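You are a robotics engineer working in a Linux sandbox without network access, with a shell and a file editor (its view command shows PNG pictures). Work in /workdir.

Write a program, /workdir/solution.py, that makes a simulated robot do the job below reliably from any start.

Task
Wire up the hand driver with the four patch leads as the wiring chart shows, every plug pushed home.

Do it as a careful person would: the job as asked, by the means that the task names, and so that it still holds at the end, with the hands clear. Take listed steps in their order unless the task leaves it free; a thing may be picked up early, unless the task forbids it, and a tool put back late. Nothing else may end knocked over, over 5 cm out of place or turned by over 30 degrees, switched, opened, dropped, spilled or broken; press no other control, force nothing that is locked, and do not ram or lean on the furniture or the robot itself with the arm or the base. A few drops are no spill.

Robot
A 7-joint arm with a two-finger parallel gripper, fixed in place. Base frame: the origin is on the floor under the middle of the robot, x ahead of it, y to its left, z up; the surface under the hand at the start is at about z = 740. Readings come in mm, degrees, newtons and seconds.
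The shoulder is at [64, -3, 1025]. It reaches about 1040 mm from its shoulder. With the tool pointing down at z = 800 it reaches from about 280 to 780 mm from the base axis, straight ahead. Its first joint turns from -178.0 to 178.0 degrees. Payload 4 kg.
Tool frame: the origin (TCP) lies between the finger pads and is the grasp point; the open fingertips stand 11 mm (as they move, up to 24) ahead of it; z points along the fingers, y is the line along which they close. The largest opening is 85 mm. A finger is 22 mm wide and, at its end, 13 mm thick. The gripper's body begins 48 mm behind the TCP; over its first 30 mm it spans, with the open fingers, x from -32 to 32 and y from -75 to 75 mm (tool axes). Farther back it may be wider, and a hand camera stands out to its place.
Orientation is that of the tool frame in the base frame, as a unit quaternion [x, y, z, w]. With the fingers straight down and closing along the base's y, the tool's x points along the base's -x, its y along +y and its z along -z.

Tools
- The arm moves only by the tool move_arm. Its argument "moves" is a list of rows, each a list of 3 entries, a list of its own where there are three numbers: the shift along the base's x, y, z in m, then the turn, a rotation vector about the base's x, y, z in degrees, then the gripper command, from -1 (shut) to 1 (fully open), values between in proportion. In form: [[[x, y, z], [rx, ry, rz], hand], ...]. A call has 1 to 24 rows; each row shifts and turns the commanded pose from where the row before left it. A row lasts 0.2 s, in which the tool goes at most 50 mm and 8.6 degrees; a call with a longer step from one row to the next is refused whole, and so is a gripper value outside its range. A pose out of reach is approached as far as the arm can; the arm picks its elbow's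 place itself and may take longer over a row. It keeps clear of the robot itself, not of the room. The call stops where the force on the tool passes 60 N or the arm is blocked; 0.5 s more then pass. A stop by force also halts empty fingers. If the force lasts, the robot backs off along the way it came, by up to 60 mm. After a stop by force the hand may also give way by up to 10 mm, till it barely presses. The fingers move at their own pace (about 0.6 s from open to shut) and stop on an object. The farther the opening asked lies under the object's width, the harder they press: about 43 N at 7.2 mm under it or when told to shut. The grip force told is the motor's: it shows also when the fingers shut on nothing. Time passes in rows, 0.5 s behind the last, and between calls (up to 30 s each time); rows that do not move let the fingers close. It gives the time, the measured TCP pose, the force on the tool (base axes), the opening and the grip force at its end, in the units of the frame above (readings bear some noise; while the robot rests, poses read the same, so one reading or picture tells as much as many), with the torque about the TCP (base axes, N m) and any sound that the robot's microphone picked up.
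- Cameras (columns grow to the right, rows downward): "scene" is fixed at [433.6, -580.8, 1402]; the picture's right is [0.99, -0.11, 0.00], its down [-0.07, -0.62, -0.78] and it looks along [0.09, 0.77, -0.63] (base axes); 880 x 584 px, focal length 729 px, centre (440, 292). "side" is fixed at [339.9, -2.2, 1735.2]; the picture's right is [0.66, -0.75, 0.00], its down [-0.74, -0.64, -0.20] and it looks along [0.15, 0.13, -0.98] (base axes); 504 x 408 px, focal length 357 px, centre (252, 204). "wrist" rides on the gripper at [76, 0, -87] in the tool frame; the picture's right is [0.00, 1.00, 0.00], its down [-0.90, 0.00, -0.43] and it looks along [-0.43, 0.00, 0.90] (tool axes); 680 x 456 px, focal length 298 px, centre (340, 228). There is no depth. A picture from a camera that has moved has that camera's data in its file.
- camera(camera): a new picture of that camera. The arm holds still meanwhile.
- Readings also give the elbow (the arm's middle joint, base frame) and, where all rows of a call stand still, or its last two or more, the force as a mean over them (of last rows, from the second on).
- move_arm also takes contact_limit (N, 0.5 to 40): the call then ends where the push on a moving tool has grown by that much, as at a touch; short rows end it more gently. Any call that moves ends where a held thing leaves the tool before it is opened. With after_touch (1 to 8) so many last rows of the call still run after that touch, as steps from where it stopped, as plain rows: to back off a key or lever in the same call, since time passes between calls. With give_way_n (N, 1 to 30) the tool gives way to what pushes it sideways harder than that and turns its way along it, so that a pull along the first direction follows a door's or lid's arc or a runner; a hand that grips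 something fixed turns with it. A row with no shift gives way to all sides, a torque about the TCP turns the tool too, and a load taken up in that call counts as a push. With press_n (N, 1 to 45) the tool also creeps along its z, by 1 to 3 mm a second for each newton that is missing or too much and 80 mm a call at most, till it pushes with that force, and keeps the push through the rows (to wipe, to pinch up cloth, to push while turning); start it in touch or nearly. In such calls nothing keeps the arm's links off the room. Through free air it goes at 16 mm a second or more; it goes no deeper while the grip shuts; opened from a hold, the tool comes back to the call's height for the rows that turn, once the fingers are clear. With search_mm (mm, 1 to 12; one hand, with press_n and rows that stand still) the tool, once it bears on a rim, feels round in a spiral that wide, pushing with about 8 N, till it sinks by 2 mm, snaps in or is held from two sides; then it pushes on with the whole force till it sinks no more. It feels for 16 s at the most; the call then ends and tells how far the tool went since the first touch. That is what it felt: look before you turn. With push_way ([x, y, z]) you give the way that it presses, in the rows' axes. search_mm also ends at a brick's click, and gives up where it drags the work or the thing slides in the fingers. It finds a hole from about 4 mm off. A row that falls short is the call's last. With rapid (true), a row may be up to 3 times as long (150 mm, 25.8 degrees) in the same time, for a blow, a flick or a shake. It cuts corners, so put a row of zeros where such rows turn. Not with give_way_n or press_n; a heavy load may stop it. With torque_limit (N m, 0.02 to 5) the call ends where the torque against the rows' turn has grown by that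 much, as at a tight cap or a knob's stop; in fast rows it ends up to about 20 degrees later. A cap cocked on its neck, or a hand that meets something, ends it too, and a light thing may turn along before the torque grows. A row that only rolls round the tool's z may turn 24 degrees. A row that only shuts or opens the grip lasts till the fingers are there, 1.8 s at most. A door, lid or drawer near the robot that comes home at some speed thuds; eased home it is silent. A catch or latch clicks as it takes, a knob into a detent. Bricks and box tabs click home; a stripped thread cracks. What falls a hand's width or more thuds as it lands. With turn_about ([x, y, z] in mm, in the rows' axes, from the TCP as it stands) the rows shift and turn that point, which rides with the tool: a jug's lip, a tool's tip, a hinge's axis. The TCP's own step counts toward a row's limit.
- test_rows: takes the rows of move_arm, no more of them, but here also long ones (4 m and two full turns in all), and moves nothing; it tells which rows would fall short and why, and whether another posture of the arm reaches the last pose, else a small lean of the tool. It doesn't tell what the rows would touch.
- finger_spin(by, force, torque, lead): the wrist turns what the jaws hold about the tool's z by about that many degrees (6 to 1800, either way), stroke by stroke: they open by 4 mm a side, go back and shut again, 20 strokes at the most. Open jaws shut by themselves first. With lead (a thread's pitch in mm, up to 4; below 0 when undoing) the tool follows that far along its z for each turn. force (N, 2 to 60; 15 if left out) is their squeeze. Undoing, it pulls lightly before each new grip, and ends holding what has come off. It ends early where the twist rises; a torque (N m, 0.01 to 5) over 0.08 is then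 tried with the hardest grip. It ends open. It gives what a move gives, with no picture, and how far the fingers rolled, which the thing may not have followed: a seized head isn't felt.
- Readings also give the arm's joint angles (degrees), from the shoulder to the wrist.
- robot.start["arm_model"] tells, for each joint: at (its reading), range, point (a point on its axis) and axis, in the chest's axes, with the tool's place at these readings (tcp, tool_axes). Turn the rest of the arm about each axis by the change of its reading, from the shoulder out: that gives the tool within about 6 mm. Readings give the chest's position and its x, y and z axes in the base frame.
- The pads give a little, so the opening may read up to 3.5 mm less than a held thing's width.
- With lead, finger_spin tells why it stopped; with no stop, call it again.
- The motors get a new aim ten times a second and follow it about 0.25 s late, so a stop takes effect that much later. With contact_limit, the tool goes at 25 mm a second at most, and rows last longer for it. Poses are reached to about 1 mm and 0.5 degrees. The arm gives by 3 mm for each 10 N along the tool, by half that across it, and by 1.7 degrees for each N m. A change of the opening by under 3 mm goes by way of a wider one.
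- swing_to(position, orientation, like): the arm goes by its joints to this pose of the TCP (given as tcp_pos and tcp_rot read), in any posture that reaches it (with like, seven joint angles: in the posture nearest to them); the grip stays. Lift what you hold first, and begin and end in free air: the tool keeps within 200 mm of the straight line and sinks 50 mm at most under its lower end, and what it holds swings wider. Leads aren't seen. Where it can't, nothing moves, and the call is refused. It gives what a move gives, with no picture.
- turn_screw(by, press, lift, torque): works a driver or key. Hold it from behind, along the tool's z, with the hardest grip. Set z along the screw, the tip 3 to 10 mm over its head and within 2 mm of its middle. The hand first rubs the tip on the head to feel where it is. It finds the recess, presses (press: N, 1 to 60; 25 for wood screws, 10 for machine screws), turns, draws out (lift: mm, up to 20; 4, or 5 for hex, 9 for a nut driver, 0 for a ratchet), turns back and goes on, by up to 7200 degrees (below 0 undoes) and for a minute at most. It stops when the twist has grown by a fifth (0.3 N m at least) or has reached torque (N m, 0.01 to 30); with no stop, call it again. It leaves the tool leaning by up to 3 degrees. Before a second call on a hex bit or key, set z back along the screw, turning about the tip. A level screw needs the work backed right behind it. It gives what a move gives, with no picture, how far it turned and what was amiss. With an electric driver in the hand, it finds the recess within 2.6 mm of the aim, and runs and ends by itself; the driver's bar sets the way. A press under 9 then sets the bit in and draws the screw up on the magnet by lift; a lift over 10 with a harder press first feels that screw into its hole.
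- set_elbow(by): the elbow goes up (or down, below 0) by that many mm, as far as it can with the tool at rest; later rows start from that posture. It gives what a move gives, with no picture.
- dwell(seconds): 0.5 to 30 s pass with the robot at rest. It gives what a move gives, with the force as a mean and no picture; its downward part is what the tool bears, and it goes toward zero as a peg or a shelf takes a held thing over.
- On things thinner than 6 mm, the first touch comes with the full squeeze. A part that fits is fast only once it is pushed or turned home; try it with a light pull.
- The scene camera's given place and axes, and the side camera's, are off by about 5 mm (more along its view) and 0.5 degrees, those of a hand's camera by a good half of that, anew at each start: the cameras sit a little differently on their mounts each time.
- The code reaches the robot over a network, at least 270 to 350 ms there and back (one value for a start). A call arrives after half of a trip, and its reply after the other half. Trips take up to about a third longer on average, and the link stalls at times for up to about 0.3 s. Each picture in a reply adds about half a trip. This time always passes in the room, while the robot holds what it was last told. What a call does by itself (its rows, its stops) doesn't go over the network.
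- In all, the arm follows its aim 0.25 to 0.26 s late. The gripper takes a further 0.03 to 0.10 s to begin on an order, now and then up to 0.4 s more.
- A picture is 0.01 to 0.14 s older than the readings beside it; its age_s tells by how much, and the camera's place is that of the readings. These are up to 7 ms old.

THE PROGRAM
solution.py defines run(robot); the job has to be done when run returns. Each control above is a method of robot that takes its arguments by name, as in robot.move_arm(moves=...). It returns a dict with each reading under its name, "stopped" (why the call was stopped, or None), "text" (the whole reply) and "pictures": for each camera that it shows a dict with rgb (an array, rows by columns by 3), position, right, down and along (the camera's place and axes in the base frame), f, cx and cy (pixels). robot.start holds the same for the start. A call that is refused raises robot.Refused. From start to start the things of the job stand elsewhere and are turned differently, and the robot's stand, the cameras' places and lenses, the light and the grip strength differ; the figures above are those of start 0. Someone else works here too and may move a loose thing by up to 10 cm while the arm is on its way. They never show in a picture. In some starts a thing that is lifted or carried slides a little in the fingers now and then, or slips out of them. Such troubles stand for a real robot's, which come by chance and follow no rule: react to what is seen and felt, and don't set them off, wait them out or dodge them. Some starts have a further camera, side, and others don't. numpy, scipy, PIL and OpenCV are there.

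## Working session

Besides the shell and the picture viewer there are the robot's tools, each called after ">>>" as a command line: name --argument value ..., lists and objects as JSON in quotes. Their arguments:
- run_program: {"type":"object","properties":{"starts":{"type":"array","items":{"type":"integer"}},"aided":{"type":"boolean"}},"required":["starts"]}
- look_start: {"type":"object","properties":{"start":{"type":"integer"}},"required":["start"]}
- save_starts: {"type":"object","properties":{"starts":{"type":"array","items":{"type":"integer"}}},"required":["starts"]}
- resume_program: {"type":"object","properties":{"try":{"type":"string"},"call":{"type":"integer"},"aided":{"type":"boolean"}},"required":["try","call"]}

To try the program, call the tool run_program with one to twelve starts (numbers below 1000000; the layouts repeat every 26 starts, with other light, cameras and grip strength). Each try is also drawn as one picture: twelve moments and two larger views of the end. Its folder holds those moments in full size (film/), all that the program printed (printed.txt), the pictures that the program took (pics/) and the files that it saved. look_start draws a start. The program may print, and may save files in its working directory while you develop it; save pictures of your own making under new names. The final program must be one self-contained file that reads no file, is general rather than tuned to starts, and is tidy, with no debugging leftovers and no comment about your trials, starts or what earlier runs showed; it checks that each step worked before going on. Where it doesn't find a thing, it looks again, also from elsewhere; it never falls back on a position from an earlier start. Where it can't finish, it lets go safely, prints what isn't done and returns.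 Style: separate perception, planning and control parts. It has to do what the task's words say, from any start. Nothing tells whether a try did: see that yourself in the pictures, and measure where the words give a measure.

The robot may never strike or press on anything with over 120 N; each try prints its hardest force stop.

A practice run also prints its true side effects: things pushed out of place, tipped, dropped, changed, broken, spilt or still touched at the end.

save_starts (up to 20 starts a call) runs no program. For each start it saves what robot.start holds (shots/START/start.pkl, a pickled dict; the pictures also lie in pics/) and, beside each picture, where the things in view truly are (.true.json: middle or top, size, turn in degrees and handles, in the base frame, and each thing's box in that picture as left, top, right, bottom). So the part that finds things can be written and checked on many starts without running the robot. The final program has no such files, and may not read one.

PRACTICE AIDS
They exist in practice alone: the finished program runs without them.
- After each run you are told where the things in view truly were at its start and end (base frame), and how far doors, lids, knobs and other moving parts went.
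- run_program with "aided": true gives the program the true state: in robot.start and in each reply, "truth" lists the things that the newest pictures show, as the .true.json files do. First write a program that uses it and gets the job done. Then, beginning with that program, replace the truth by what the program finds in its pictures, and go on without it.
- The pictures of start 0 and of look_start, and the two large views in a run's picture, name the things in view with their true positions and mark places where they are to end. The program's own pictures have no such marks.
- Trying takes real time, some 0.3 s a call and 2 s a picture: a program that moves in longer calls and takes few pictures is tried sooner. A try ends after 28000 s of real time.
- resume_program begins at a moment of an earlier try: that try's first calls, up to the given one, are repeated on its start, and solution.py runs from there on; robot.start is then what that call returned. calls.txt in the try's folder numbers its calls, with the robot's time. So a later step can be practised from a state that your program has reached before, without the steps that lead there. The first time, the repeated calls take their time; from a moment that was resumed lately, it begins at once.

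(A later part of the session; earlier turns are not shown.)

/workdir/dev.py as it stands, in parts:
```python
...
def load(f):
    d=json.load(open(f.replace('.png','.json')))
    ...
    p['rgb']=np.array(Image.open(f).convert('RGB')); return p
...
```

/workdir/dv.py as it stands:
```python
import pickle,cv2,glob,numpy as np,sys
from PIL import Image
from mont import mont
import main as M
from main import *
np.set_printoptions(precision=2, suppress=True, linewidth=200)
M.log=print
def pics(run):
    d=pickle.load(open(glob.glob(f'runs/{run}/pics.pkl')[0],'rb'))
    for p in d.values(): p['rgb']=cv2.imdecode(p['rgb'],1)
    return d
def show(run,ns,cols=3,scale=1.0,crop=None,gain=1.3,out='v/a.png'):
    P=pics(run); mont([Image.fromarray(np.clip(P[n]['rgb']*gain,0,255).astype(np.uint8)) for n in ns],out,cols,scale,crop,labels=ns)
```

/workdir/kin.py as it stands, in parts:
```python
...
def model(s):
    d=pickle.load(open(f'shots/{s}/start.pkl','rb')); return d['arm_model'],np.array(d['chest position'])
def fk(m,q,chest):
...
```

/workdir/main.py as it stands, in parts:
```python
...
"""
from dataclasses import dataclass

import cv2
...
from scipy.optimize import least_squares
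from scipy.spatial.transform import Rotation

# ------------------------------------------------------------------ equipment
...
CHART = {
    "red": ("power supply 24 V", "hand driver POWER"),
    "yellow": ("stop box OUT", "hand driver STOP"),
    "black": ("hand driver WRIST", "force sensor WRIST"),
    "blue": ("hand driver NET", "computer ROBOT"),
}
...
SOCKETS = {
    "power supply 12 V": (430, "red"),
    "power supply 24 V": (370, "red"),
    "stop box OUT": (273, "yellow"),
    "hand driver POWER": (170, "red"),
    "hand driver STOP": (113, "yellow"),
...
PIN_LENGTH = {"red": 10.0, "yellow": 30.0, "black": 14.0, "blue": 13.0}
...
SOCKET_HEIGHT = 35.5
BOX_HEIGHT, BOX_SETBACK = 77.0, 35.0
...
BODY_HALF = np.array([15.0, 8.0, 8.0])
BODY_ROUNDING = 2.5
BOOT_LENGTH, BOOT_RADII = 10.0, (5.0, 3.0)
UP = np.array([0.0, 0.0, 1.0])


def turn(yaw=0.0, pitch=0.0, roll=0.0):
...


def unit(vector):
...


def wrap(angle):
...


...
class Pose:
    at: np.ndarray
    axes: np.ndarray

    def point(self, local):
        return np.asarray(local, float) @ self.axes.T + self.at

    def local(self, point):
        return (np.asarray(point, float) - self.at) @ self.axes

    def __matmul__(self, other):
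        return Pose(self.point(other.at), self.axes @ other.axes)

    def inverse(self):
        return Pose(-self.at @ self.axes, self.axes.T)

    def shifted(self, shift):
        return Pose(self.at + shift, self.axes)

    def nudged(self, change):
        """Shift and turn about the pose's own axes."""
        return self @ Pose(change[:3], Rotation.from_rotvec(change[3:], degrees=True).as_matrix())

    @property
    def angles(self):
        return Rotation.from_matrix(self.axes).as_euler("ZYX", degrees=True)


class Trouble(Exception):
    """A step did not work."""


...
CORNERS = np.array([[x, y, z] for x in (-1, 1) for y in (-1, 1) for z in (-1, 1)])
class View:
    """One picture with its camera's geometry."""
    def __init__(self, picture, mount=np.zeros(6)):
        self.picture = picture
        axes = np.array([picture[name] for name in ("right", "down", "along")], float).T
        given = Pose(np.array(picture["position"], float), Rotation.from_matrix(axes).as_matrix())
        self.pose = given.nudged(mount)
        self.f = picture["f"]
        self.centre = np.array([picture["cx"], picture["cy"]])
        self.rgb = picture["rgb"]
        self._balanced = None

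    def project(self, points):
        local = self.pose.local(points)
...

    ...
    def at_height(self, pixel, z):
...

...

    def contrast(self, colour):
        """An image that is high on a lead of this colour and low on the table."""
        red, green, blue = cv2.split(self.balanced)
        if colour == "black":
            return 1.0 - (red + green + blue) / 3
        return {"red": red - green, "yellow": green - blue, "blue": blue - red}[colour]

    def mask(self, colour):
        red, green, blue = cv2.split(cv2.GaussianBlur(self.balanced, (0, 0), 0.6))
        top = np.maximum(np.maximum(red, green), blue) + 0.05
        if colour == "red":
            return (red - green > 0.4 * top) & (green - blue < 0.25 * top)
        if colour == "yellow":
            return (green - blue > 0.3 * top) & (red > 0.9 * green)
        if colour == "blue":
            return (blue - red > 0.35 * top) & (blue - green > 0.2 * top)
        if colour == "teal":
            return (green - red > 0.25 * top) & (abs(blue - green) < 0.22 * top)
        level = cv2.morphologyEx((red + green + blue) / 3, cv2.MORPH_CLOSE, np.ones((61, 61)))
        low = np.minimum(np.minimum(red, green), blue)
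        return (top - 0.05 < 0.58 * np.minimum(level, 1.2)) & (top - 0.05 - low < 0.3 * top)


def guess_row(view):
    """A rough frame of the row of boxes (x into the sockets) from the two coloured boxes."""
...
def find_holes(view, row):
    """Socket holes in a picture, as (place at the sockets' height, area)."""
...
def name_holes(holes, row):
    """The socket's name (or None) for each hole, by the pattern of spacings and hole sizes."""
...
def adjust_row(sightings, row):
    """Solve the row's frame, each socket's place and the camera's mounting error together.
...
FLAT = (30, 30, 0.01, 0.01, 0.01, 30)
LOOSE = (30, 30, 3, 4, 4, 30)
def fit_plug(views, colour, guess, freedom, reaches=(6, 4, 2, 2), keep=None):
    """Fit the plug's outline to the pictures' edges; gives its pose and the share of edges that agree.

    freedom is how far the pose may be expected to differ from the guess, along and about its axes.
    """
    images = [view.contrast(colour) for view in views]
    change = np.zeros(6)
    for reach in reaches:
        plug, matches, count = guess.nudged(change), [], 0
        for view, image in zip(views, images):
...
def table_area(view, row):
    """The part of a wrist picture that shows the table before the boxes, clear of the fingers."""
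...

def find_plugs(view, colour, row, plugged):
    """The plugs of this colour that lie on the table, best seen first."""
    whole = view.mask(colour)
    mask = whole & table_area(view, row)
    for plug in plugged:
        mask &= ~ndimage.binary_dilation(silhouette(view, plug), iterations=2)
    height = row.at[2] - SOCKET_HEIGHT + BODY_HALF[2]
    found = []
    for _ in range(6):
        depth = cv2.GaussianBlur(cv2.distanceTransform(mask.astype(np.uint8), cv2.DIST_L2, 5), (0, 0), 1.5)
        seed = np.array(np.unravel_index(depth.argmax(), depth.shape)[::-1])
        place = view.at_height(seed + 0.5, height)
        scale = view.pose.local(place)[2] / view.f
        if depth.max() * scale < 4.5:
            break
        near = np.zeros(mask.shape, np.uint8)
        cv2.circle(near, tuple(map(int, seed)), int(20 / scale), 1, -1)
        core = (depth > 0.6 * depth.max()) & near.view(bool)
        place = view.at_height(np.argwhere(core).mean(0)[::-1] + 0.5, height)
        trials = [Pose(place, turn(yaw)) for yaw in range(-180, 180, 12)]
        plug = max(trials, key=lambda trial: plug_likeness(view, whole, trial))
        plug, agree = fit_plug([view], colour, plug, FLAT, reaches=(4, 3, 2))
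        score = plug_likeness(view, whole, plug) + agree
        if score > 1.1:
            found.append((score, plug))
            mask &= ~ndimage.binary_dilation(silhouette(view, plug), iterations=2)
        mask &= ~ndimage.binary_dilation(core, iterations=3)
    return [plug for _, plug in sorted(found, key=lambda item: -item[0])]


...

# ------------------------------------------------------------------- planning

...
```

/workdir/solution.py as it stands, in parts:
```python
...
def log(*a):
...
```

View /workdir/v/a.png

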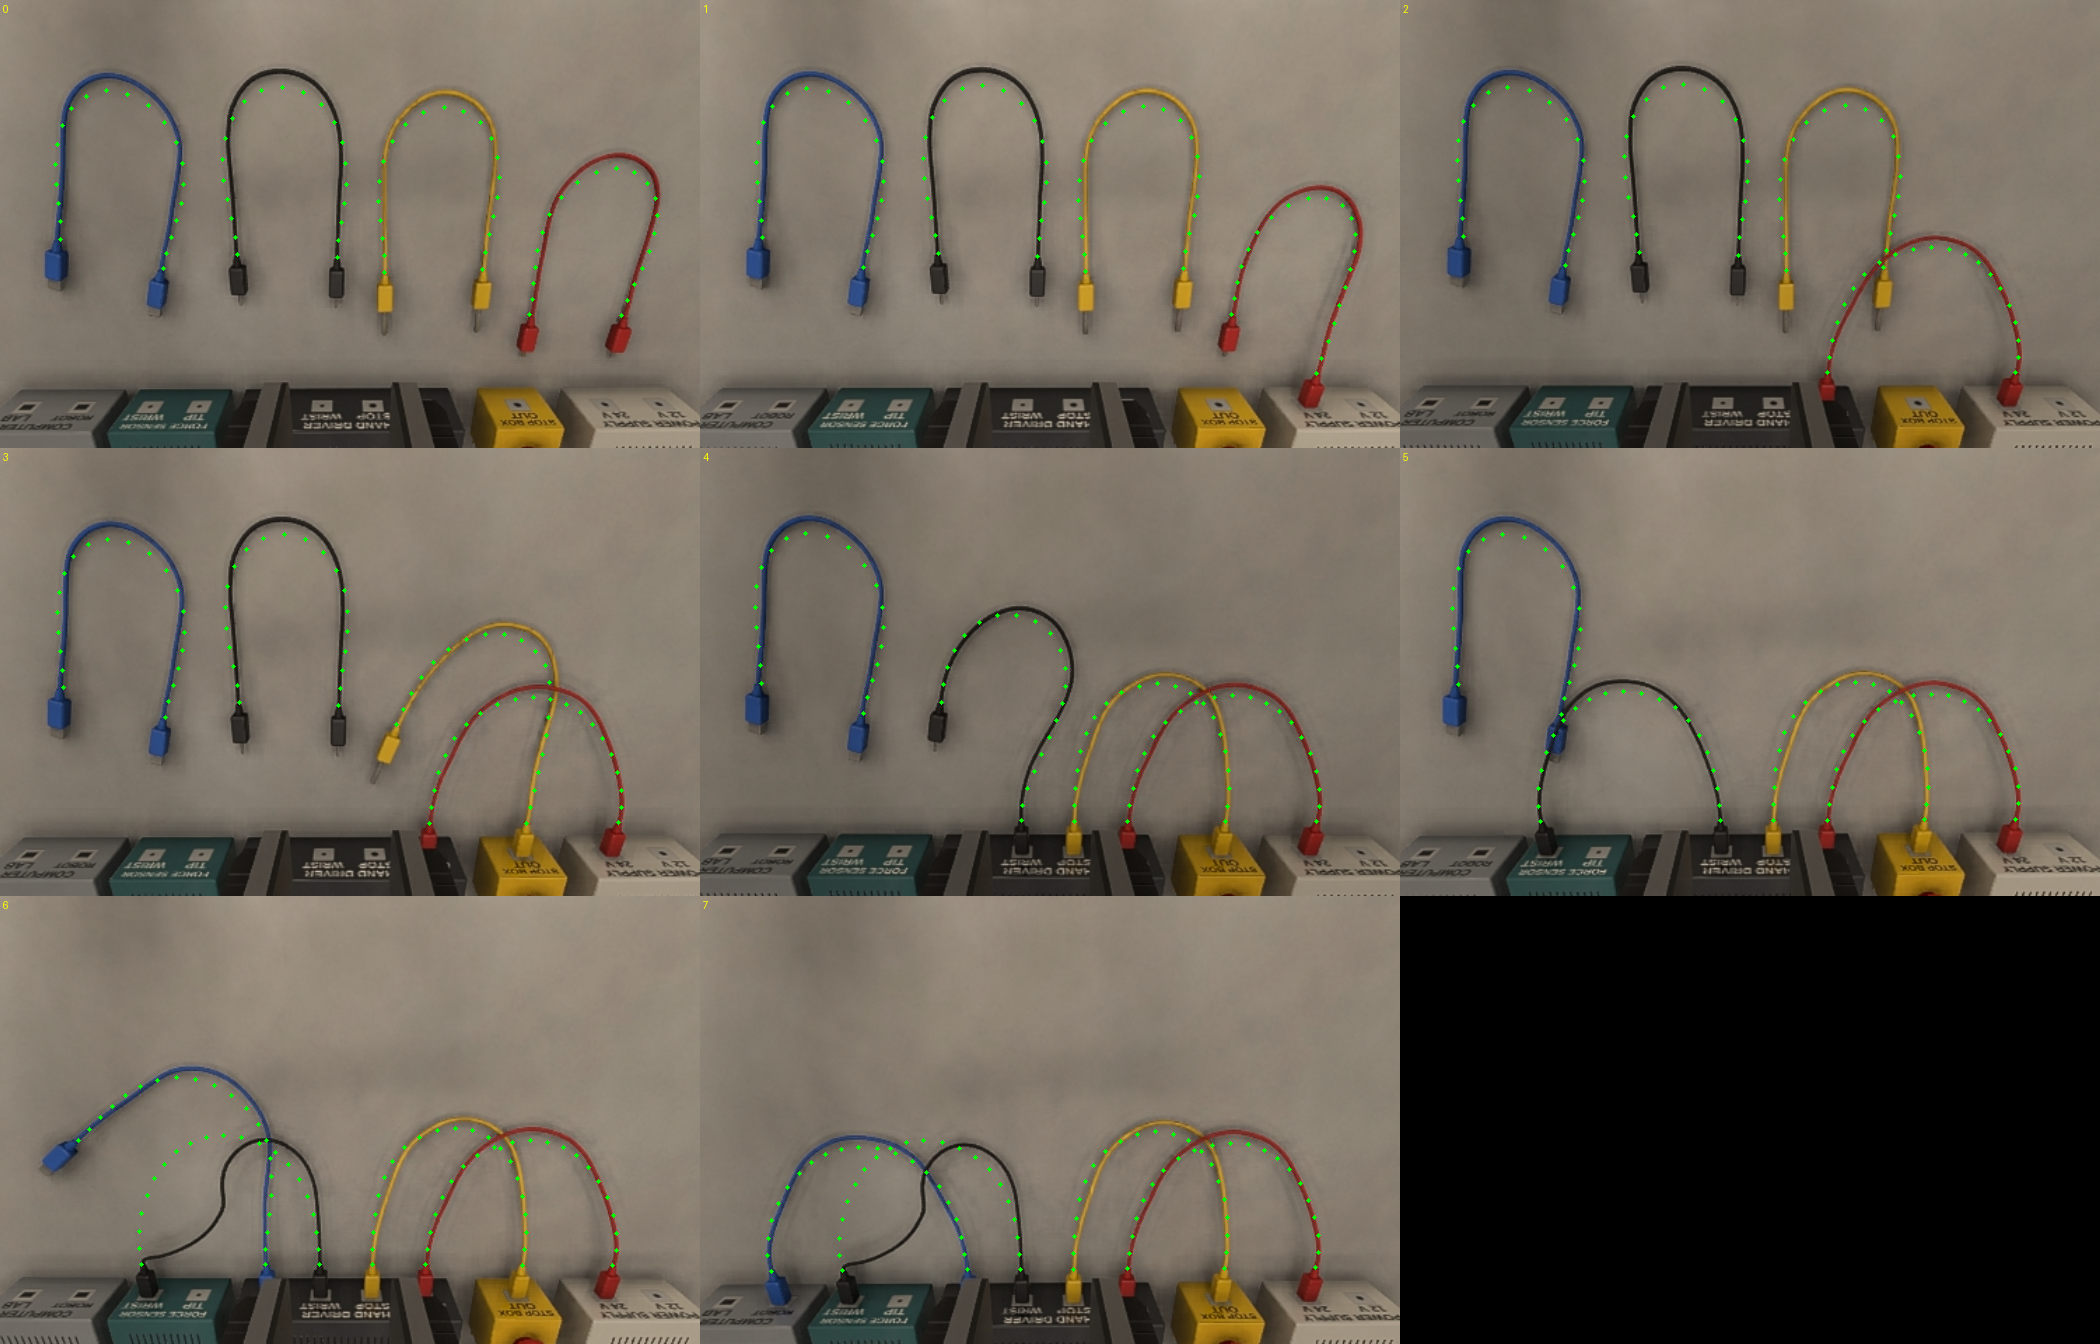

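```bash
cd /workdir; python3 - <<'E'
s=open('main.py').read()
head=s[:s.index('# ------------------------------------------------------------------- planning')]
head=head.replace('''from dataclasses import dataclass
''','''from dataclasses import dataclass, field
from functools import cache
''').replace('''from scipy.spatial.transform import Rotation
''','''from scipy.spatial import cKDTree
from scipy.spatial.transform import Rotation
from scipy.special import expit
''').replace('''BOOT_LENGTH, BOOT_RADII = 10.0, (5.0, 3.0)
''','''BOOT_LENGTH, BOOT_RADII = 10.0, (5.0, 3.0)
CABLE_LENGTH, CABLE_RADIUS = 378.0, 2.2
''')
old=head[head.index('    def contrast(self'):head.index('    def mask(self')]
head=head.replace(old,'''    def contrast(self, colour):
        """An image that is high on a lead of this colour and low on the table."""
        weights = {"red": (0, 0.6, 0.4), "yellow": (0, 0, 1), "blue": (0.8, 0.2, 0), "black": (0.3, 0.5, 0.2)}
        return 1.0 - self.balanced @ np.array(weights[colour], np.float32)

''')
head=head.replace('''        self._balanced = None

''','''
''').replace('''    @property
    def balanced(self):
        """The picture scaled so that the table top is a neutral 1."""
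        if self._balanced is None:
            table = np.median(self.rgb[:200:4, ::4].reshape(-1, 3), axis=0)
            self._balanced = (self.rgb / np.maximum(table, 1.0)).astype(np.float32)
        return self._balanced
''','''    @cached_property
    def balanced(self):
        """The picture scaled so that the table top is a neutral 1."""
        table = np.median(self.rgb[:200:4, ::4].reshape(-1, 3), axis=0)
        return (self.rgb / np.maximum(table, 1.0)).astype(np.float32)
''').replace('import cache\n','import cache, cached_property\n')
head=head.replace('''        if score > 1.1:
''','''        if score > 1.1 and in_picture(view, plug):
''').replace('''def find_plugs(''','''def in_picture(view, plug):
    ends = view.project(plug.point([[-32, 0, 0], [22, 0, 0]]))
    return (ends > 2).all() and (ends < np.array(view.rgb.shape[1::-1]) - 2).all()


def find_plugs(''')
tail='''def cable_points(view, colour, row, course, lowest):
    """Where a lead is seen; each pixel gets the height of the nearest part of its modelled course."""
    mask = view.mask(colour) & table_area(view, row)
    labels, count = ndimage.label(mask, np.ones((3, 3)))
    long = [max(box[0].stop - box[0].start, box[1].stop - box[1].start) >= 10 for box in ndimage.find_objects(labels)]
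    pixels = np.argwhere(np.append(False, long)[labels] if count else mask)[::3, ::-1] + 0.5
    heights = np.full(len(pixels), float(lowest))
    if course is not None and len(pixels):
        heights = np.maximum(heights, course[cKDTree(view.project(course)).query(pixels)[1], 2])
    return view.at_height(pixels, heights[:, None]).reshape(-1, 3)


# ------------------------------------------------------------------- planning

TOOL_DOWN = np.diag([-1.0, 1.0, -1.0])
FINGER_REACH, FINGER_HALF_WIDTH, FINGER_THICKNESS = 23.8, 11.0, 13.0
APPROACH_GAP = 25.0
BODY_GRIP, CABLE_GRIPS = -2.5, (-42.0, -58.0)
# Corners of the hand in the tool frame: fingers, their links, the body and the camera.
HAND = np.vstack([CORNERS * half + middle for half, middle in (
    ((11, 26, 19), (0, 0, 5)), ((19.5, 22, 13), (0, 0, -35)), ((14, 46, 12), (0, 0, -30)),
    ((19.5, 68, 22), (0, 0, -68)), ((37, 30, 30), (0, 0, -78)), ((22, 22, 20), (86, 0, -98)))])


def attitude(yaw, lean):
    """Tool axes with the fingers pointing down, leaning forward, and the camera behind them."""
    return turn(yaw, -lean) @ TOOL_DOWN


def level(plug):
    return Pose(plug.at, turn(plug.angles[0]))


def bend_cable(first, second, table_z, second_held=True, pieces=20):
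    """The course of a springy cable between two plugs, and the heading it gives the second."""
    start, end = (plug.point([-BODY_HALF[0] - BOOT_LENGTH, 0, 0]) for plug in (first, second))
    leave = np.radians(first.angles[0] + 180)
    sweep = -np.pi * (1 if first.local(second.at)[1] > 0 else -1)
    arrive = np.radians(second.angles[0])
    arrive += 2 * np.pi * np.round((leave + sweep - arrive) / (2 * np.pi))

    def trace(headings):
        steps = np.column_stack([np.cos(headings), np.sin(headings)]) * CABLE_LENGTH / pieces
        return start[:2] + np.vstack([[0, 0], np.cumsum(steps, 0)])

    def strain(headings):
        ends = [1.4 * (headings[0] - leave), (1.4 if second_held else 0.2) * (headings[-1] - arrive)]
        return np.concatenate([ends, np.diff(headings), 0.1 * (trace(headings)[-1] - end[:2])])

    headings = least_squares(strain, np.linspace(leave, arrive, pieces), max_nfev=40).x
    run = np.arange(0, CABLE_LENGTH, 4.0)
    course = [np.interp(run, np.linspace(0, CABLE_LENGTH, pieces + 1), axis) for axis in trace(headings).T]
    floor = table_z + CABLE_RADIUS
    droop = [(tip[2] - floor) * np.cos(np.clip(way / (40 + 2.7 * (tip[2] - floor)), 0, 1) * np.pi / 2) ** 2
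             for tip, way in ((start, run), (end, CABLE_LENGTH - run))]
    return np.column_stack(course + [floor + np.maximum(*droop)]), np.degrees(headings[-1])


def nearness(plug, points, first, last, half_width, blur):
    """From 0 to 1: whether any point is over a strip that runs from first to last along the plug."""
    if not len(points):
        return 0.0
    local = level(plug).local(points)
    outside = np.maximum(abs(local[:, 0] - (first + last) / 2) - (last - first) / 2, abs(local[:, 1]) - half_width)
    return float(expit(-outside.min() / blur))


@dataclass
class Clutter:
    """Points of other leads: those that could lie on a plug, and all at their own height."""
    over: np.ndarray
    around: np.ndarray
    blur: float

    def cover(self, plug, colour):
        return nearness(plug, self.over, -BODY_HALF[0], BODY_HALF[0] + PIN_LENGTH[colour], 7, self.blur)

    def under_fingers(self, plug, grip, lowest):
        points = self.around[self.around[:, 2] > lowest]
        length, width = FINGER_HALF_WIDTH + 2, APPROACH_GAP / 2 + FINGER_THICKNESS + 1
        return nearness(plug, points, grip - length, grip + length, width, self.blur)

    def hindrance(self, plug, colour, table_z):
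        return (10 * self.cover(plug, colour) + 3 * self.under_fingers(plug, BODY_GRIP, table_z + 6)
                + 0.7 * self.under_fingers(plug, BODY_GRIP, table_z))


def plug_points(plug, colour):
    body = np.mgrid[-22:16:4, -8:9:4, 8:9].reshape(3, -1).T
    pin = [[BODY_HALF[0] + x, 0, 3] for x in np.arange(2, PIN_LENGTH[colour] + 1, 4)]
    return plug.point(np.vstack([body, pin]))


class Planner:
    """Chooses grips and the order of work, given the row of boxes and the arm's size."""

    def __init__(self, row, sockets, start):
        self.row, self.sockets = row, sockets
        self.table_z = row.at[2] - SOCKET_HEIGHT
        joints = np.array(start["arm_model"]["point"], float)
        self.shoulder = joints[1] + start["chest position"]
        self.hand_length = np.linalg.norm(joints[5] - start["arm_model"]["tcp"])
        stretch = np.linalg.norm(joints[3] - joints[1]) + np.linalg.norm(joints[5] - joints[3])
        self.reach = (0.36 * stretch, 0.97 * stretch)

    def seat(self, name):
        """The pose of a plug that is home in this socket."""
        return Pose(self.sockets[name] - BODY_HALF[0] * self.row.axes[:, 0], self.row.axes)

    def over_row(self, back, along, height, yaw=0.0, lean=0.0):
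        place = self.row.point([-back, along, height - SOCKET_HEIGHT])
        return self.within_reach(Pose(place, attitude(self.row.angles[0] + yaw, lean)))

    def wrist(self, tool):
        return tool.point([0, 0, -self.hand_length]) - self.shoulder

    def reach_margin(self, tool):
        distance = np.linalg.norm(self.wrist(tool))
        return min(distance - self.reach[0], self.reach[1] - distance)

    def within_reach(self, tool):
        """The pose, moved level toward or away from the shoulder as far as the arm needs."""
        wrist = self.wrist(tool)
        distance = np.clip(np.linalg.norm(wrist), self.reach[0] + 15, self.reach[1] - 10)
        out = np.sqrt(max(distance ** 2 - wrist[2] ** 2, 0.0)) - np.hypot(*wrist[:2])
        return tool.shifted(out * unit(wrist * [1, 1, 0]))

    def box_margin(self, tool):
        """How far the hand stays from the boxes and the stop button."""
        x, _, z = (self.row.local(tool.point(HAND)) + SOCKET_HEIGHT * UP).T
        return min(np.maximum(-x, z - BOX_HEIGHT).min(), np.maximum(10 - x, z - BOX_HEIGHT - 25).min())

    def grip(self, plug, lean, clearance=2.0, along=BODY_GRIP, facing=0.0):
        """The tool's pose for a grip on the plug's sides, with the fingertips this far over the table."""
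        axes = attitude(plug.angles[0] + facing, lean)
        tips = level(plug).point([along, 0, 0])
        tips[2] = plug.at[2] - BODY_HALF[2] + clearance + FINGER_HALF_WIDTH * abs(np.sin(np.radians(lean)))
        return Pose(tips - FINGER_REACH * axes[:, 2], axes)

    def strain(self, tool):
        """Under 1 for a pose that the arm takes with ease and clear of the boxes."""
        wrist = self.wrist(tool)
        heading = np.degrees(np.arctan2(-tool.axes[0, 1], tool.axes[1, 1]) - np.arctan2(wrist[1], wrist[0]))
        margins = [self.reach_margin(tool) / 12, (self.box_margin(tool) - 2) / 3, (115 - abs(wrap(heading - 25))) / 8]
        return float(np.exp(-np.clip(margins, -5, 20)).sum())

    def lean_for(self, plug, name):
        """The lean that suits both picking the plug up and pushing it in, or None."""
        def cost(lean):
            return max(self.strain(self.grip(pose, lean)) for pose in (plug, self.seat(name)))

        costs = {lean: cost(lean) for lean in (5, 8, 12, 16, 20, 25)}
        lean = min(costs, key=lambda lean: costs[lean] + abs(lean - 12) / 60)
        return lean if costs[lean] < 1 else None

    def top_view(self, plug):
        """A tool pose with the camera high and nearly straight over the plug."""
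        return self.within_reach(Pose(plug.at + self.row.axes @ [58, 0, 130], attitude(self.row.angles[0], 0)))

    def pair_up(self, colour, plugs, plugged):
        """Which lying plug goes to which free socket, so that the lead is not crossed over itself."""
        free = [name for name in CHART[colour] if name not in plugged]
        plugs = plugs[:len(free)]
        if len(plugs) == 2:
            left = sum(plug.axes[:, 1] for plug in plugs) + 1.2 * self.row.axes[:, 1]
            plugs = sorted(plugs, key=lambda plug: -plug.at @ left)
        elif plugs:
            free.sort(key=lambda name: np.linalg.norm(self.sockets[name] - plugs[0].at))
        return dict(zip(free, plugs))

    def foresee(self, colour, lying, done):
        """A lead's plugs, by socket, and its course, once those for the sockets in done are in."""
        ends = {name: self.seat(name) if name in done else lying.get(name) for name in CHART[colour]}
        if any(plug is None for plug in ends.values()):
            return ends, None
        first, second = sorted(ends, key=lambda name: name not in done)
        swings = first in done and first in lying and second not in done
        course, heading = bend_cable(ends[first], ends[second], self.table_z, second_held=not swings)
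        if swings:
            ends[second] = Pose(ends[second].at, turn(heading))
        return ends, course

    def next_socket(self, lying, plugged, seen, setbacks):
        """The socket to serve next, in an order that lays the least cable over plugs still to be fetched."""
        @cache
        def lead(colour, fresh):
            if not fresh:
                return lying, seen[colour]
            ends, course = self.foresee(colour, lying, set(plugged) | fresh)
            parts = [plug_points(plug, colour) for plug in ends.values() if plug is not None]
            points = np.vstack(parts + ([] if course is None else [course]))
            return ends, Clutter(points, points, 5.0)

        @cache
        def awkward(name, fresh):
            plug = lead(SOCKETS[name][1], fresh)[0][name]
            skew = wrap(plug.angles[0] - self.row.angles[0])
            return (skew / 70) ** 2 + (4 if self.lean_for(plug, name) is None else 0)

        @cache
        def hindered(name, fresh, other, other_fresh):
            colour = SOCKETS[name][1]
            return lead(other, other_fresh)[1].hindrance(lead(colour, fresh)[0][name], colour, self.table_z)

        def step_cost(name, done):
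            fresh = {colour: done & set(names) for colour, names in CHART.items()}
            own = SOCKETS[name][1]
            cost = awkward(name, fresh[own])
            cost += sum(hindered(name, fresh[own], other, fresh[other]) for other in CHART if other != own)
            return cost if done else cost + 1.5 * setbacks.get(name, 0)

        @cache
        def best(done):
            options = [(step_cost(name, done) + best(done | {name})[0], name) for name in lying if name not in done]
            return min(options, default=(0.0, None))

        log("plan", best(frozenset()), {name: round(step_cost(name, frozenset()), 1) for name in lying})
        return best(frozenset())[1]

    def clear_spot(self, plug, name, clutter, partner, feasible):
        """A pose near by where the plug can be laid down and picked up with ease."""
        colour, here = SOCKETS[name][1], self.row.local(plug.at)
        spots = []
        for back in range(75, 260, 15):
            for along in here[1] + np.arange(-90, 91, 15):
                spot = Pose(self.row.point([-back, along, BODY_HALF[2] - SOCKET_HEIGHT]), self.row.axes)
                if partner is None or 60 < np.linalg.norm(partner.at - spot.at) < 0.75 * CABLE_LENGTH:
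                    hindrance = sum(item.hindrance(spot, colour, self.table_z) for item in clutter)
                    spots.append((hindrance + np.linalg.norm(spot.at - plug.at) / 80, spot))
        rated = []
        for cost, spot in sorted(spots, key=lambda item: item[0])[:40]:
            if self.lean_for(spot, name) is not None:
                rated.append((cost + feasible(spot), spot))
        return min(rated, key=lambda item: item[0])[1] if rated else None

    def shift_for(self, plug, name, clutter, partner):
        """How to bring a plug that is covered or out of the way to a better place: grip, goal, lift."""
        colour = SOCKETS[name][1]
        covered = any(item.cover(plug, colour) > 0.5 for item in clutter)

        def snag(pose, along):
            return sum(3 * item.under_fingers(pose, along, self.table_z) for item in clutter)

        options = []
        for along in (BODY_GRIP,) + CABLE_GRIPS:
            on_body = along == BODY_GRIP
            for facing in (0, 180):
                for lean in (-20, -10, 0, 10, 20, 28):
                    tool = self.grip(plug, lean, 3.0 if on_body else 1.0, along, facing)
                    cost = 5 * self.strain(tool) + snag(plug, along) + abs(lean) / 40 + facing / 180
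                    options.append((cost + (3 * covered if on_body else 1.5), along, tool))
        _, along, tool = min(options, key=lambda item: item[0])
        if self.strain(tool) > 2:
            raise Trouble("the plug lies where the hand cannot get at it")
        hold = level(plug).inverse() @ tool
        skew = wrap(self.row.angles[0] - plug.angles[0])

        def goal_for(spot):
            goals = [Pose(spot.at, turn(plug.angles[0] + share * skew)) @ hold for share in (1, 0.75, 0.5, 0.25, 0)]
            return min(enumerate(goals), key=lambda item: 0.3 * item[0] + self.strain(item[1]))[1]

        def feasible(spot):
            way = [Pose(plug.at + share * (spot.at - plug.at), plug.axes) for share in (0.33, 0.66, 1)]
            return 3 * self.strain(goal_for(spot)) + (max(snag(pose, along) for pose in way) if covered else 0)

        spot = self.clear_spot(plug, name, clutter, partner, feasible)
        if spot is None:
            raise Trouble("there is no clear place for the plug")
        return tool, goal_for(spot), 2.0 if covered or along != BODY_GRIP else 30.0


# -------------------------------------------------------------------- control

POSTURE = [-20, 20, -50, 85, -160, -75, -30]
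SAFE_HEIGHT = 150.0
CARRY_RISE = 20.0
READY_BACK = 80.0


class Arm:
    """Moves the tool to poses, and keeps the latest readings."""

    def __init__(self, robot):
        self.robot = robot
        self.reading = robot.start
        self.grip = 1.0
        self.mount = np.zeros(6)

    @property
    def pose(self):
        axes = Rotation.from_quat(self.reading["tcp_rot"]).as_matrix()
        return Pose(np.array(self.reading["tcp_pos"], float), axes)

    @property
    def force(self):
        return np.array(self.reading.get("mean force", self.reading["wrist_force"]), float)

    @property
    def gap(self):
        return self.reading["finger_gap"]

    @property
    def holds_plug(self):
        return self.grip == -1 and abs(self.gap - 2 * BODY_HALF[1]) < 1.5

    def row(self, shift=(0, 0, 0), rotation=(0, 0, 0)):
        return [(np.asarray(shift) / 1000).tolist(), np.asarray(rotation, float).tolist(), self.grip]

    def send(self, rows, **options):
        """Run the rows; gives the reason if they were stopped."""
        for first in range(0, len(rows), 24):
            self.reading = self.robot.move_arm(moves=rows[first:first + 24], **options)
            if self.reading["stopped"]:
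                break
        return self.reading["stopped"]

    @staticmethod
    def offset(start, goal):
        return goal.at - start.at, Rotation.from_matrix(goal.axes @ start.axes.T).as_rotvec(degrees=True)

    def travel(self, *poses, step=40.0, **options):
        """Go in straight lines through the poses; gives the reason if the move was stopped."""
        rows, here = [], self.pose
        for pose in poses:
            shift, rotation = self.offset(here, pose)
            count = int(max(np.linalg.norm(shift) / step, np.linalg.norm(rotation) / min(step / 3, 8))) + 1
            rows += [self.row(shift / count, rotation / count)] * count
            here = pose
        return self.send(rows, **options)

    def move(self, *poses, step=40.0, **options):
        """Like travel, but the tool has to get there."""
        stopped = self.travel(*poses, step=step, **options)
        if not stopped and not self.is_at(poses[-1]):
            stopped = self.travel(poses[-1], step=min(step, 15.0), **options)
        if stopped or not self.is_at(poses[-1]):
            raise Trouble(stopped or "the arm fell short of its goal")

    def is_at(self, pose):
        shift, rotation = self.offset(self.pose, pose)
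        return np.linalg.norm(shift) < 7 and np.linalg.norm(rotation) < 3

    def settle(self, pose, free_axis, tolerance, tries=3):
        """Trim the pose in small steps; an error along free_axis does not matter."""
        for _ in range(tries):
            shift, rotation = self.offset(self.pose, pose)
            shift -= (shift @ free_axis) * free_axis
            if np.linalg.norm(shift) < tolerance and np.linalg.norm(rotation) < 0.8:
                break
            self.send([self.row(0.35 * shift, 0.3 * rotation)] * 2)

    def aim_gap(self, gap):
        self.grip = gap / 42.5 - 1

    def set_gap(self, gap):
        self.aim_gap(gap)
        self.send([self.row()] * 2)

    def take_posture(self):
        """Bring the joints into a posture with room to turn the hand either way; the tool stays."""
        joints = np.array(self.reading["joint angles"])
        if abs(joints - POSTURE)[[2, 4, 5, 6]].max() < 30:
            return True
        orientation = Rotation.from_matrix(self.pose.axes).as_quat().tolist()
        try:
            self.reading = self.robot.swing_to(position=self.pose.at.tolist(), orientation=orientation, like=POSTURE)
        except self.robot.Refused:
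            return False
        return True

    def look(self, camera="wrist"):
        picture = self.robot.camera(camera=camera)["pictures"][camera]
        return View(picture, self.mount if camera == "wrist" else np.zeros(6))


@dataclass
class Job:
    arm: Arm
    plan: Planner = None
    plugged: set = field(default_factory=set)
    setbacks: dict = field(default_factory=dict)
    lying: dict = field(default_factory=dict)
    courses: dict = field(default_factory=dict)

    @property
    def ahead(self):
        return self.plan.row.axes[:, 0]

    def find_row(self):
        arm = self.arm
        for place in ([420, 130, 1120], [380, 250, 1150], [380, -30, 1150]):
            arm.travel(Pose(np.array(place, float), attitude(0, 0)))
            if arm.take_posture():
                break
        for place, yaw in (([440, 130, 1100], 0), ([400, 130, 1170], 0), ([380, 250, 1120], 25), ([400, -50, 1120], -25)):
            arm.travel(Pose(np.array(place, float), attitude(yaw, 12)))
            row = guess_row(arm.look())
            if row is not None:
                return row
        row = guess_row(arm.look("scene"))
        if row is None:
            raise Trouble("the boxes were not found")
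        return row

    def survey(self):
        """Measure the sockets, and with them the hand camera's true place."""
        arm = self.arm
        self.plan = Planner(self.find_row(), {}, arm.robot.start)
        stations = [(-180, 0, 20, 125), (-70, -30, 25, 120), (0, 30, 5, 140), (80, 0, 30, 120),
                    (180, -30, 5, 140), (270, 30, 25, 125), (330, 0, 14, 130)]
        holes = []
        for extra in (0, 20, 40):
            row = self.plan.row
            for along, yaw, lean, height in stations:
                arm.travel(self.plan.over_row((35 if lean > 10 else 15) + extra, along + extra, height, yaw, lean))
                view = arm.look()
                holes += [(view, hole) for hole in find_holes(view, row)]
            names = name_holes([hole for _, hole in holes], row)
            sightings = [(view.picture, name, view.project(hole[0])) for (view, hole), name in zip(holes, names) if name]
            stations.reverse()
            if len(sightings) < 16:
                continue
            row, sockets, mount, error = adjust_row(sightings, row)
            log("survey", len(holes), len(sightings), row, mount, error, {n: row.local(p) - [0, SOCKETS[n][0], 0] for n, p in sockets.items() if 0})
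            if error < 0.3 and all(name in sockets for pair in CHART.values() for name in pair):
                self.plan, arm.mount = Planner(row, sockets, arm.robot.start), mount
                return
        raise Trouble("the sockets were not found")

    def seats(self, colour):
        return [self.plan.seat(name) for name in CHART[colour] if name in self.plugged]

    def clutter(self, view, colour, blur):
        plan, course = self.plan, self.courses[colour]
        top = plan.table_z + 2 * BODY_HALF[2] + CABLE_RADIUS
        over = cable_points(view, colour, plan.row, course, top)
        around = cable_points(view, colour, plan.row, course, plan.table_z + CABLE_RADIUS)
        plugs = self.seats(colour) + [self.lying[name] for name in CHART[colour] if name in self.lying]
        return Clutter(over, np.vstack([around] + [plug_points(plug, colour) for plug in plugs]), blur)

    def overview(self):
        """Find the lying plugs, from further places if some are missing; gives the leads as seen."""
        arm, plan = self.arm, self.plan
        arm.aim_gap(APPROACH_GAP)
        found, views = {colour: [] for colour in CHART}, []
        stations = ((185, 80, 345), (150, 290, 270), (150, -140, 270), (270, 200, 330), (270, -40, 330), (120, 80, 240))
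        for back, along, height in stations:
            arm.travel(plan.over_row(back, along, height))
            if not views:
                arm.take_posture()
            views.append(arm.look())
            missing = 0
            for colour, plugs in found.items():
                wanted = 2 - len(self.seats(colour))
                if len(plugs) < wanted:
                    fresh = find_plugs(views[-1], colour, plan.row, self.seats(colour))
                    plugs += [new for new in fresh if all(np.linalg.norm(new.at - old.at) > 14 for old in plugs)]
                missing += max(wanted - len(plugs), 0)
            if not missing:
                break
        self.lying = {}
        for colour, plugs in found.items():
            self.lying.update(plan.pair_up(colour, plugs, self.plugged))
            self.courses[colour] = plan.foresee(colour, self.lying, self.plugged)[1]
        log("lying", [(SOCKETS[n][1], p) for n, p in self.lying.items()])
        return {colour: self.clutter(views[0], colour, 2.5) for colour in CHART}

    def look_from_above(self, name):
        """The plug seen again from straight over it, with the picture and the other leads in it."""
        colour, plug = SOCKETS[name][1], self.lying[name]
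        self.arm.move(self.plan.top_view(plug))
        view = self.arm.look()
        near = [seen for seen in find_plugs(view, colour, self.plan.row, self.seats(colour))
                if np.linalg.norm(seen.at - plug.at) < 15]
        if not near:
            raise Trouble("the plug is no longer where it was seen")
        return near[0], view, [self.clutter(view, other, 1.0) for other in CHART if other != colour]

    def measure_lying(self, views, colour, plug):
        """The plug's pose: flat on the table unless the pictures show that it rests on something."""
        flat, flat_agree = fit_plug(views, colour, plug, FLAT, reaches=(4, 3, 2))
        loose, loose_agree = fit_plug(views, colour, flat, LOOSE, reaches=(4, 3, 2, 2))
        change = flat.inverse() @ loose
        log("flat", flat, flat_agree, "loose", change, loose_agree)
        if max(flat_agree, loose_agree) < 0.6:
            raise Trouble("the plug is no longer where it was seen")
        propped = change.at[2] > 1.2 and (loose_agree > flat_agree + 0.05 or abs(change.angles[1:]).max() > 3.5)
        return loose if propped else flat

    def reach_down(self, tool):
        self.arm.settle(Pose(tool.at + (self.arm.pose.at - tool.at) * UP, tool.axes), UP, 1.5, tries=2)
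        self.arm.travel(tool.shifted(5 * UP), step=5, contact_limit=4)
        if not self.arm.reading["stopped"]:
            self.arm.travel(tool, step=2, contact_limit=4)
        if self.arm.pose.at[2] > tool.at[2] + 3.5:
            raise Trouble("the fingers met something on the way down")

    def pick(self, name, plug, view, clutter, lean):
        """Grip the plug; gives its pose in the tool frame."""
        arm, plan = self.arm, self.plan
        beside = any(item.under_fingers(plug, BODY_GRIP, plan.table_z) > 0.3 for item in clutter)
        clearance = 5.0 if beside else 2.0
        tool = plan.grip(plug, lean, clearance)
        arm.move(plan.within_reach(tool.shifted(115 * UP)), tool.shifted(42 * UP), step=25)
        plug = self.measure_lying([view, arm.look()], SOCKETS[name][1], plug)
        self.reach_down(plan.grip(plug, lean, clearance))
        arm.set_gap(0)
        if not arm.holds_plug:
            raise Trouble(f"the fingers closed to {arm.gap} mm, not on the plug alone")
        held = arm.pose.inverse() @ plug
        pitch = (Pose(np.zeros(3), TOOL_DOWN) @ held).angles[1]
        log("held", held.at, pitch, "clearance", clearance)
        return Pose(held.at * [1, 0, 1], TOOL_DOWN @ turn(0, pitch))

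    def carry(self, *poses, step=20.0, **options):
        self.arm.move(*poses, step=step, **options)
        if not self.arm.holds_plug:
            raise Trouble("the plug has slipped in the fingers")

    def check_hold(self, colour, held):
        """The plug's pose in the tool frame, corrected if the picture shows that it has slid."""
        view = self.arm.look()
        expected = self.arm.pose @ held
        clear = lambda points: (abs(points[:, 1]) < 6) | ((points[:, 0] < -12) & (points[:, 2] < -4))
        seen, agree = fit_plug([view], colour, expected, (3, 0.7, 3, 0.1, 5, 0.1), keep=clear)
        log("in hand", held.at, (Pose(np.zeros(3), TOOL_DOWN) @ held).angles[1], expected.inverse() @ seen, agree)
        return held

    def push_home(self, home, search):
        """Press the plug in, feeling for the hole, and try it with a light pull."""
        arm, ahead = self.arm, self.ahead
        arm.send([arm.row()] * 8, press_n=22, search_mm=search, push_way=ahead.tolist())
        snapped = "snap" in str(arm.reading.get("heard", ""))
        short = (home.at - arm.pose.at) @ ahead
        log("pressed", arm.pose.at - home.at, snapped, arm.reading.get("the tool went since the first touch"), arm.reading["stopped"][:70] if arm.reading["stopped"] else "")
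        if short > (6 if snapped else 2.5) or not arm.holds_plug:
            return False
        pushed = arm.pose.at
        arm.send([arm.row(-1.0 * ahead)] * 3 + [arm.row()] * 3)
        pull, give = arm.force @ ahead, (pushed - arm.pose.at) @ ahead
        arm.send([arm.row(2.0 * ahead)] * 3 + [arm.row()] * 2)
        log("pull", pull, give, "then", arm.force, arm.pose.at - pushed)
        return give < 1.0 and (snapped or pull > 2)

    def insert(self, name, held):
        arm, plan, ahead = self.arm, self.plan, self.ahead
        colour, seat = SOCKETS[name][1], plan.seat(name)
        ready = (seat @ held.inverse()).shifted(-READY_BACK * ahead + 3 * UP)
        lifted = arm.pose.shifted((ready.at[2] + CARRY_RISE - arm.pose.at[2]) * UP - 6 * ahead)
        room = -plan.row.local((arm.pose @ held).at)[0]
        self.carry(lifted, lifted.shifted(-max(70 - room, 0) * ahead), ready.shifted(CARRY_RISE * UP), ready)
        for search in (3, 4, 5):
            held = self.check_hold(colour, held)
            home = seat @ held.inverse()
            near = home.shifted(-(PIN_LENGTH[colour] + 3) * ahead)
            self.carry(near.shifted(-6 * ahead), step=15)
            self.carry(near, step=2)
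            arm.settle(near, ahead, 0.5)
            log("near", arm.pose.at - near.at)
            if self.push_home(home, search):
                self.let_go()
                self.plugged.add(name)
                return
            self.draw_out(near)
            self.carry(ready)
        raise Trouble("the plug did not go in")

    def draw_out(self, near):
        here = self.arm.pose
        self.carry(here.shifted(((near.at - here.at) @ self.ahead - 3) * self.ahead), step=3)

    def let_go(self):
        """Open the fingers and rise clear of the leads and the boxes."""
        arm = self.arm
        arm.set_gap(APPROACH_GAP)
        here = arm.pose
        rise = max(self.plan.table_z + SAFE_HEIGHT - here.at[2], 0)
        first = here.shifted(min(rise, 30) * UP - 4 * self.ahead)
        arm.travel(first, self.plan.within_reach(here.shifted(rise * UP - 25 * self.ahead)), step=15)

    def set_down(self, tool):
        """Lower what is held until it, or the fingers, touch the table."""
        self.arm.travel(tool.shifted(10 * UP), step=8, contact_limit=5)
        self.arm.travel(tool.shifted(-1 * UP), step=2, contact_limit=3)

    def shift_plug(self, name, plug, clutter):
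        """Bring a plug that cannot be fetched as it lies to a clear place."""
        arm, colour = self.arm, SOCKETS[name][1]
        partners = self.seats(colour) + [self.lying[n] for n in CHART[colour] if n != name and n in self.lying]
        tool, goal, lift = self.plan.shift_for(plug, name, clutter, partners[0] if partners else None)
        log("shift", plug, tool.at, goal.at, lift)
        arm.move(self.plan.within_reach(tool.shifted(125 * UP)), tool.shifted(42 * UP), step=25)
        self.reach_down(tool)
        arm.set_gap(0)
        arm.move(arm.pose.shifted(lift * UP), goal.shifted(lift * UP), step=12)
        if lift > 10:
            self.set_down(goal)
        self.let_go()

    def serve(self, name, seen):
        colour = SOCKETS[name][1]
        plug, view, clutter = self.look_from_above(name)
        lean = self.plan.lean_for(plug, name)
        hindrance = sum(item.hindrance(plug, colour, self.plan.table_z) for item in clutter)
        log("serve", name, plug, "lean", lean, "hindrance", hindrance)
        if lean is None or hindrance > 5.5:
            self.shift_plug(name, plug, [seen[other] for other in CHART if other != colour] + clutter)
            self.setbacks[name] = self.setbacks.get(name, 0) + 0.2
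        else:
            self.insert(name, self.pick(name, plug, view, clutter, lean))

    def recover(self):
        """Lay down a plug that is still in the hand, then let go and rise."""
        arm, plan = self.arm, self.plan
        if arm.grip == -1 and arm.gap > 2 and arm.pose.at[2] > plan.table_z + 36:
            here = arm.pose
            back = here.shifted(-max(110 + plan.row.local(here.at)[0], 0) * self.ahead)
            arm.travel(back, step=5)
            self.set_down(back.shifted((plan.table_z + FINGER_REACH + 3 - back.at[2]) * UP))
        self.let_go()

    def wire(self):
        wanted = {name for pair in CHART.values() for name in pair}
        for _ in range(40):
            if self.plugged == wanted:
                break
            seen = self.overview()
            name = self.plan.next_socket(self.lying, self.plugged, seen, self.setbacks)
            if name is None:
                break
            try:
                self.serve(name, seen)
            except Trouble as trouble:
                print(f"{name}: {trouble}")
                self.setbacks[name] = self.setbacks.get(name, 0) + 1
                self.recover()
        self.overview()
        return sorted(wanted - self.plugged)


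def run(robot):
    job = Job(Arm(robot))
    job.survey()
    print("Not plugged in:", job.wire())
'''
open('main.py','w').write(head+tail)
E
cat > t5.py <<'E'
from dv import *
import time,json
M.log=lambda *a:None
for s in range(26):
    d=pickle.load(open(f'shots/{s}/start.pkl','rb'))
    T={}
    for c in d['pictures']:
        for t in json.load(open(f'shots/{s}/pics/000_{c}.true.json'))['things']:
            if 'plug' in t['name']: T[(t['name'],tuple(t['centre']))]=t
    rows=[r for r in (guess_row(View(d['pictures'][c])) for c in ('scene','side')) if r]
    if not rows: print(s,'no row'); continue
    r=rows[0]; row=Pose(np.array([round((r.at[0]-25)/50)*50+25,round((r.at[1]-15)/50)*50+15,775.5]),np.eye(3))
    pl=Planner(row,{n:row.point([0,v[0],0]) for n,v in SOCKETS.items()},d)
    lying={};plugged=set()
    for c in CHART:
        ps=[Pose(np.array(t['centre']),turn(t['yaw']+90)) for t in T.values() if t['name'].startswith(c)]
        ps=[Pose(p.point([5-PIN_LENGTH[c]/2,0,0]),p.axes) for p in ps]
        lying.update(pl.pair_up(c,ps,plugged))
    out=[];t0=time.time()
    while lying:
        seen={}
        for c in CHART:
            ends,course=pl.foresee(c,lying,plugged); pts=np.vstack([course]+[plug_points(p,c) for p in ends.values()]); seen[c]=Clutter(pts,pts,2.5)
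        n=pl.next_socket(lying,plugged,seen,{}); c=SOCKETS[n][1]
        h=sum(seen[o].hindrance(lying[n],c,740) for o in CHART if o!=c)
        out.append(f"{c[:3]}{'LR'[CHART[c].index(n)]}({h:.0f},{lying[n].angles[0]:.0f},{pl.lean_for(lying[n],n)})")
        ends,_=pl.foresee(c,lying,plugged|{n}); plugged.add(n); del lying[n]
        for k in ends:
            if k in lying: lying[k]=ends[k]
    print(s,[x.at[:2].round().tolist() for x in rows[:1]],row.at[:2],' '.join(out),round(time.time()-t0,1))
E
python3 t5.py
```

```text
0 [[669.0, 23.0]] [675.  15.] bluR(0,1,12) bluL(0,14,12) blaL(0,-15,12) redR(0,21,16) yelL(0,1,12) blaR(0,-26,12) yelR(0,-8,12) redL(0,12,12) 1.8
1 [[554.0, 92.0]] [575. 115.] blaL(0,-24,12) bluR(0,33,12) bluL(0,15,12) redR(0,-34,8) blaR(10,-24,12) yelR(0,-3,12) yelL(0,3,12) redL(0,21,12) 1.6
2 [[549.0, 131.0]] [525. 115.] bluR(0,-21,12) blaL(0,-10,16) blaR(0,36,25) redR(0,-13,12) bluL(0,7,12) yelR(0,-24,16) yelL(0,13,None) redL(0,12,12) 1.7
3 [[572.0, 64.0]] [575.  65.] bluR(0,11,12) blaL(0,-20,12) bluL(0,11,12) blaR(0,-11,12) redR(0,26,12) yelL(1,-6,12) yelR(0,-15,12) redL(0,59,12) 1.9
4 [[667.0, 143.0]] [675. 165.] redR(0,12,12) yelL(0,3,16) redL(0,8,25) yelR(0,-22,12) blaR(0,-5,12) bluL(0,5,12) bluR(0,19,12) blaL(0,32,12) 1.8
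5 [[658.0, 109.0]] [675. 115.] yelL(0,26,12) yelR(0,-11,12) blaL(0,5,12) redR(0,-16,12) bluR(0,-10,12) blaR(0,16,12) bluL(0,36,12) redL(0,42,25) 2.0
6 [[609.0, 1.0]] [625.  15.] bluR(0,-1,12) blaR(0,3,12) bluL(0,43,12) blaL(0,18,12) yelR(0,-9,12) redL(0,6,12) redR(0,7,12) yelL(0,-1,12) 1.8
7 [[601.0, 101.0]] [625. 115.] redR(0,8,12) bluR(0,-20,12) blaR(0,0,12) bluL(0,24,12) blaL(0,13,12) yelR(0,-1,12) yelL(0,17,12) redL(0,29,16) 1.9
8 [[604.0, 82.0]] [625.  65.] blaR(0,-4,12) bluL(0,-8,12) bluR(0,13,12) blaL(0,32,12) redR(0,10,12) yelR(0,-9,12) yelL(0,26,12) redL(0,31,12) 1.7
9 [[619.0, 2.0]] [625.  15.] redL(0,6,12) yelL(0,4,12) redR(0,-43,12) yelR(0,-17,12) bluR(0,-10,12) blaR(0,-5,12) bluL(0,40,12) blaL(0,12,12) 1.5
10 [[567.0, 47.0]] [575.  65.] redR(0,-23,12) yelL(0,-3,12) redL(1,31,12) yelR(0,-26,12) bluL(1,0,12) blaR(0,36,12) bluR(0,-29,12) blaL(0,36,12) 1.6
11 [[662.0, 108.0]] [675. 115.] blaR(0,10,12) bluR(0,1,12) bluL(0,15,12) blaL(0,39,12) yelL(0,-6,12) yelR(0,-3,12) redR(3,7,12) redL(0,50,25) 1.4
12 [[663.0, 160.0]] [675. 165.] redL(0,-21,25) yelL(0,-1,16) redR(0,-43,8) yelR(0,-12,12) blaR(0,20,12) bluR(0,16,12) bluL(0,9,12) blaL(0,31,12) 1.4
13 [[597.0, 44.0]] [575.  65.] redL(0,33,12) redR(0,31,25) yelR(0,9,12) bluR(0,-1,12) bluL(0,-6,12) blaL(0,-4,12) yelL(2,-9,12) blaR(0,12,12) 1.6
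14 [[548.0, 36.0]] [525.  15.] bluR(0,-11,12) blaR(0,6,16) bluL(0,27,12) blaL(0,26,25) yelR(11,14,12) redL(0,0,None) yelL(0,-17,12) redR(0,10,None) 1.9
15 [[550.0, 57.0]] [575.  65.] redR(0,13,12) yelL(1,-4,12) yelR(0,-11,12) blaL(0,15,12) bluL(0,-28,12) blaR(0,3,12) bluR(0,-56,8) redL(0,27,12) 1.9
16 [[606.0, 56.0]] [625.  65.] blaL(0,-3,12) yelR(0,-15,12) bluL(0,-18,12) blaR(0,1,12) redL(0,24,12) redR(0,-1,12) yelL(0,-1,12) bluR(0,-44,12) 1.5
17 [[633.0, 19.0]] [625.  15.] redR(0,17,12) yelL(1,0,12) yelR(0,-17,12) blaL(0,-14,12) bluL(0,-12,12) blaR(0,-15,12) bluR(0,-26,12) redL(0,38,12) 1.5
18 [[564.0, 31.0]] [575.  15.] bluR(0,24,None) blaR(0,-13,12) bluL(0,-6,12) blaL(0,25,None) redL(0,28,12) yelR(0,-3,12) redR(0,7,None) yelL(0,-5,12) 1.8
19 [[619.0, 45.0]] [625.  65.] blaL(0,19,12) bluR(0,16,12) blaR(0,3,12) yelR(0,-37,12) bluL(0,66,12) yelL(0,-1,12) redL(0,-20,12) redR(1,12,12) 1.4
20 [[621.0, 111.0]] [625. 115.] redR(0,-7,12) redL(0,30,16) yelR(0,1,12) yelL(0,-0,12) bluL(0,-13,12) blaR(1,0,12) blaL(0,21,12) bluR(0,-37,12) 1.9
21 [[631.0, 69.0]] [625.  65.] bluR(0,27,12) blaL(0,-5,12) bluL(0,9,12) blaR(0,-20,12) redR(0,2,12) yelR(0,-6,12) yelL(0,4,12) redL(0,40,12) 2.0
22 [[598.0, -6.0]] [575.  15.] bluL(0,0,None) blaL(0,29,12) bluR(0,-1,None) blaR(0,-41,12) redR(0,33,None) yelL(0,3,16) yelR(0,5,16) redL(0,21,12) 1.9
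23 [[565.0, 151.0]] [575. 165.] bluR(0,-2,12) bluL(0,3,12) blaL(0,1,12) blaR(0,10,12) yelR(0,16,12) yelL(0,15,12) redL(0,-4,16) redR(4,23,12) 1.8
24 [[654.0, 86.0]] [675.  65.] bluR(0,25,12) blaL(0,-11,12) blaR(0,18,12) yelR(0,1,12) redR(0,1,12) bluL(3,4,12) redL(0,6,16) yelL(0,4,12) 1.7
25 [[634.0, 81.0]] [625.  65.] bluL(0,-18,12) blaL(0,-2,12) blaR(1,-17,12) redR(0,-1,12) yelR(0,2,12) bluR(0,-44,12) yelL(0,14,12) redL(0,23,12) 1.4
```

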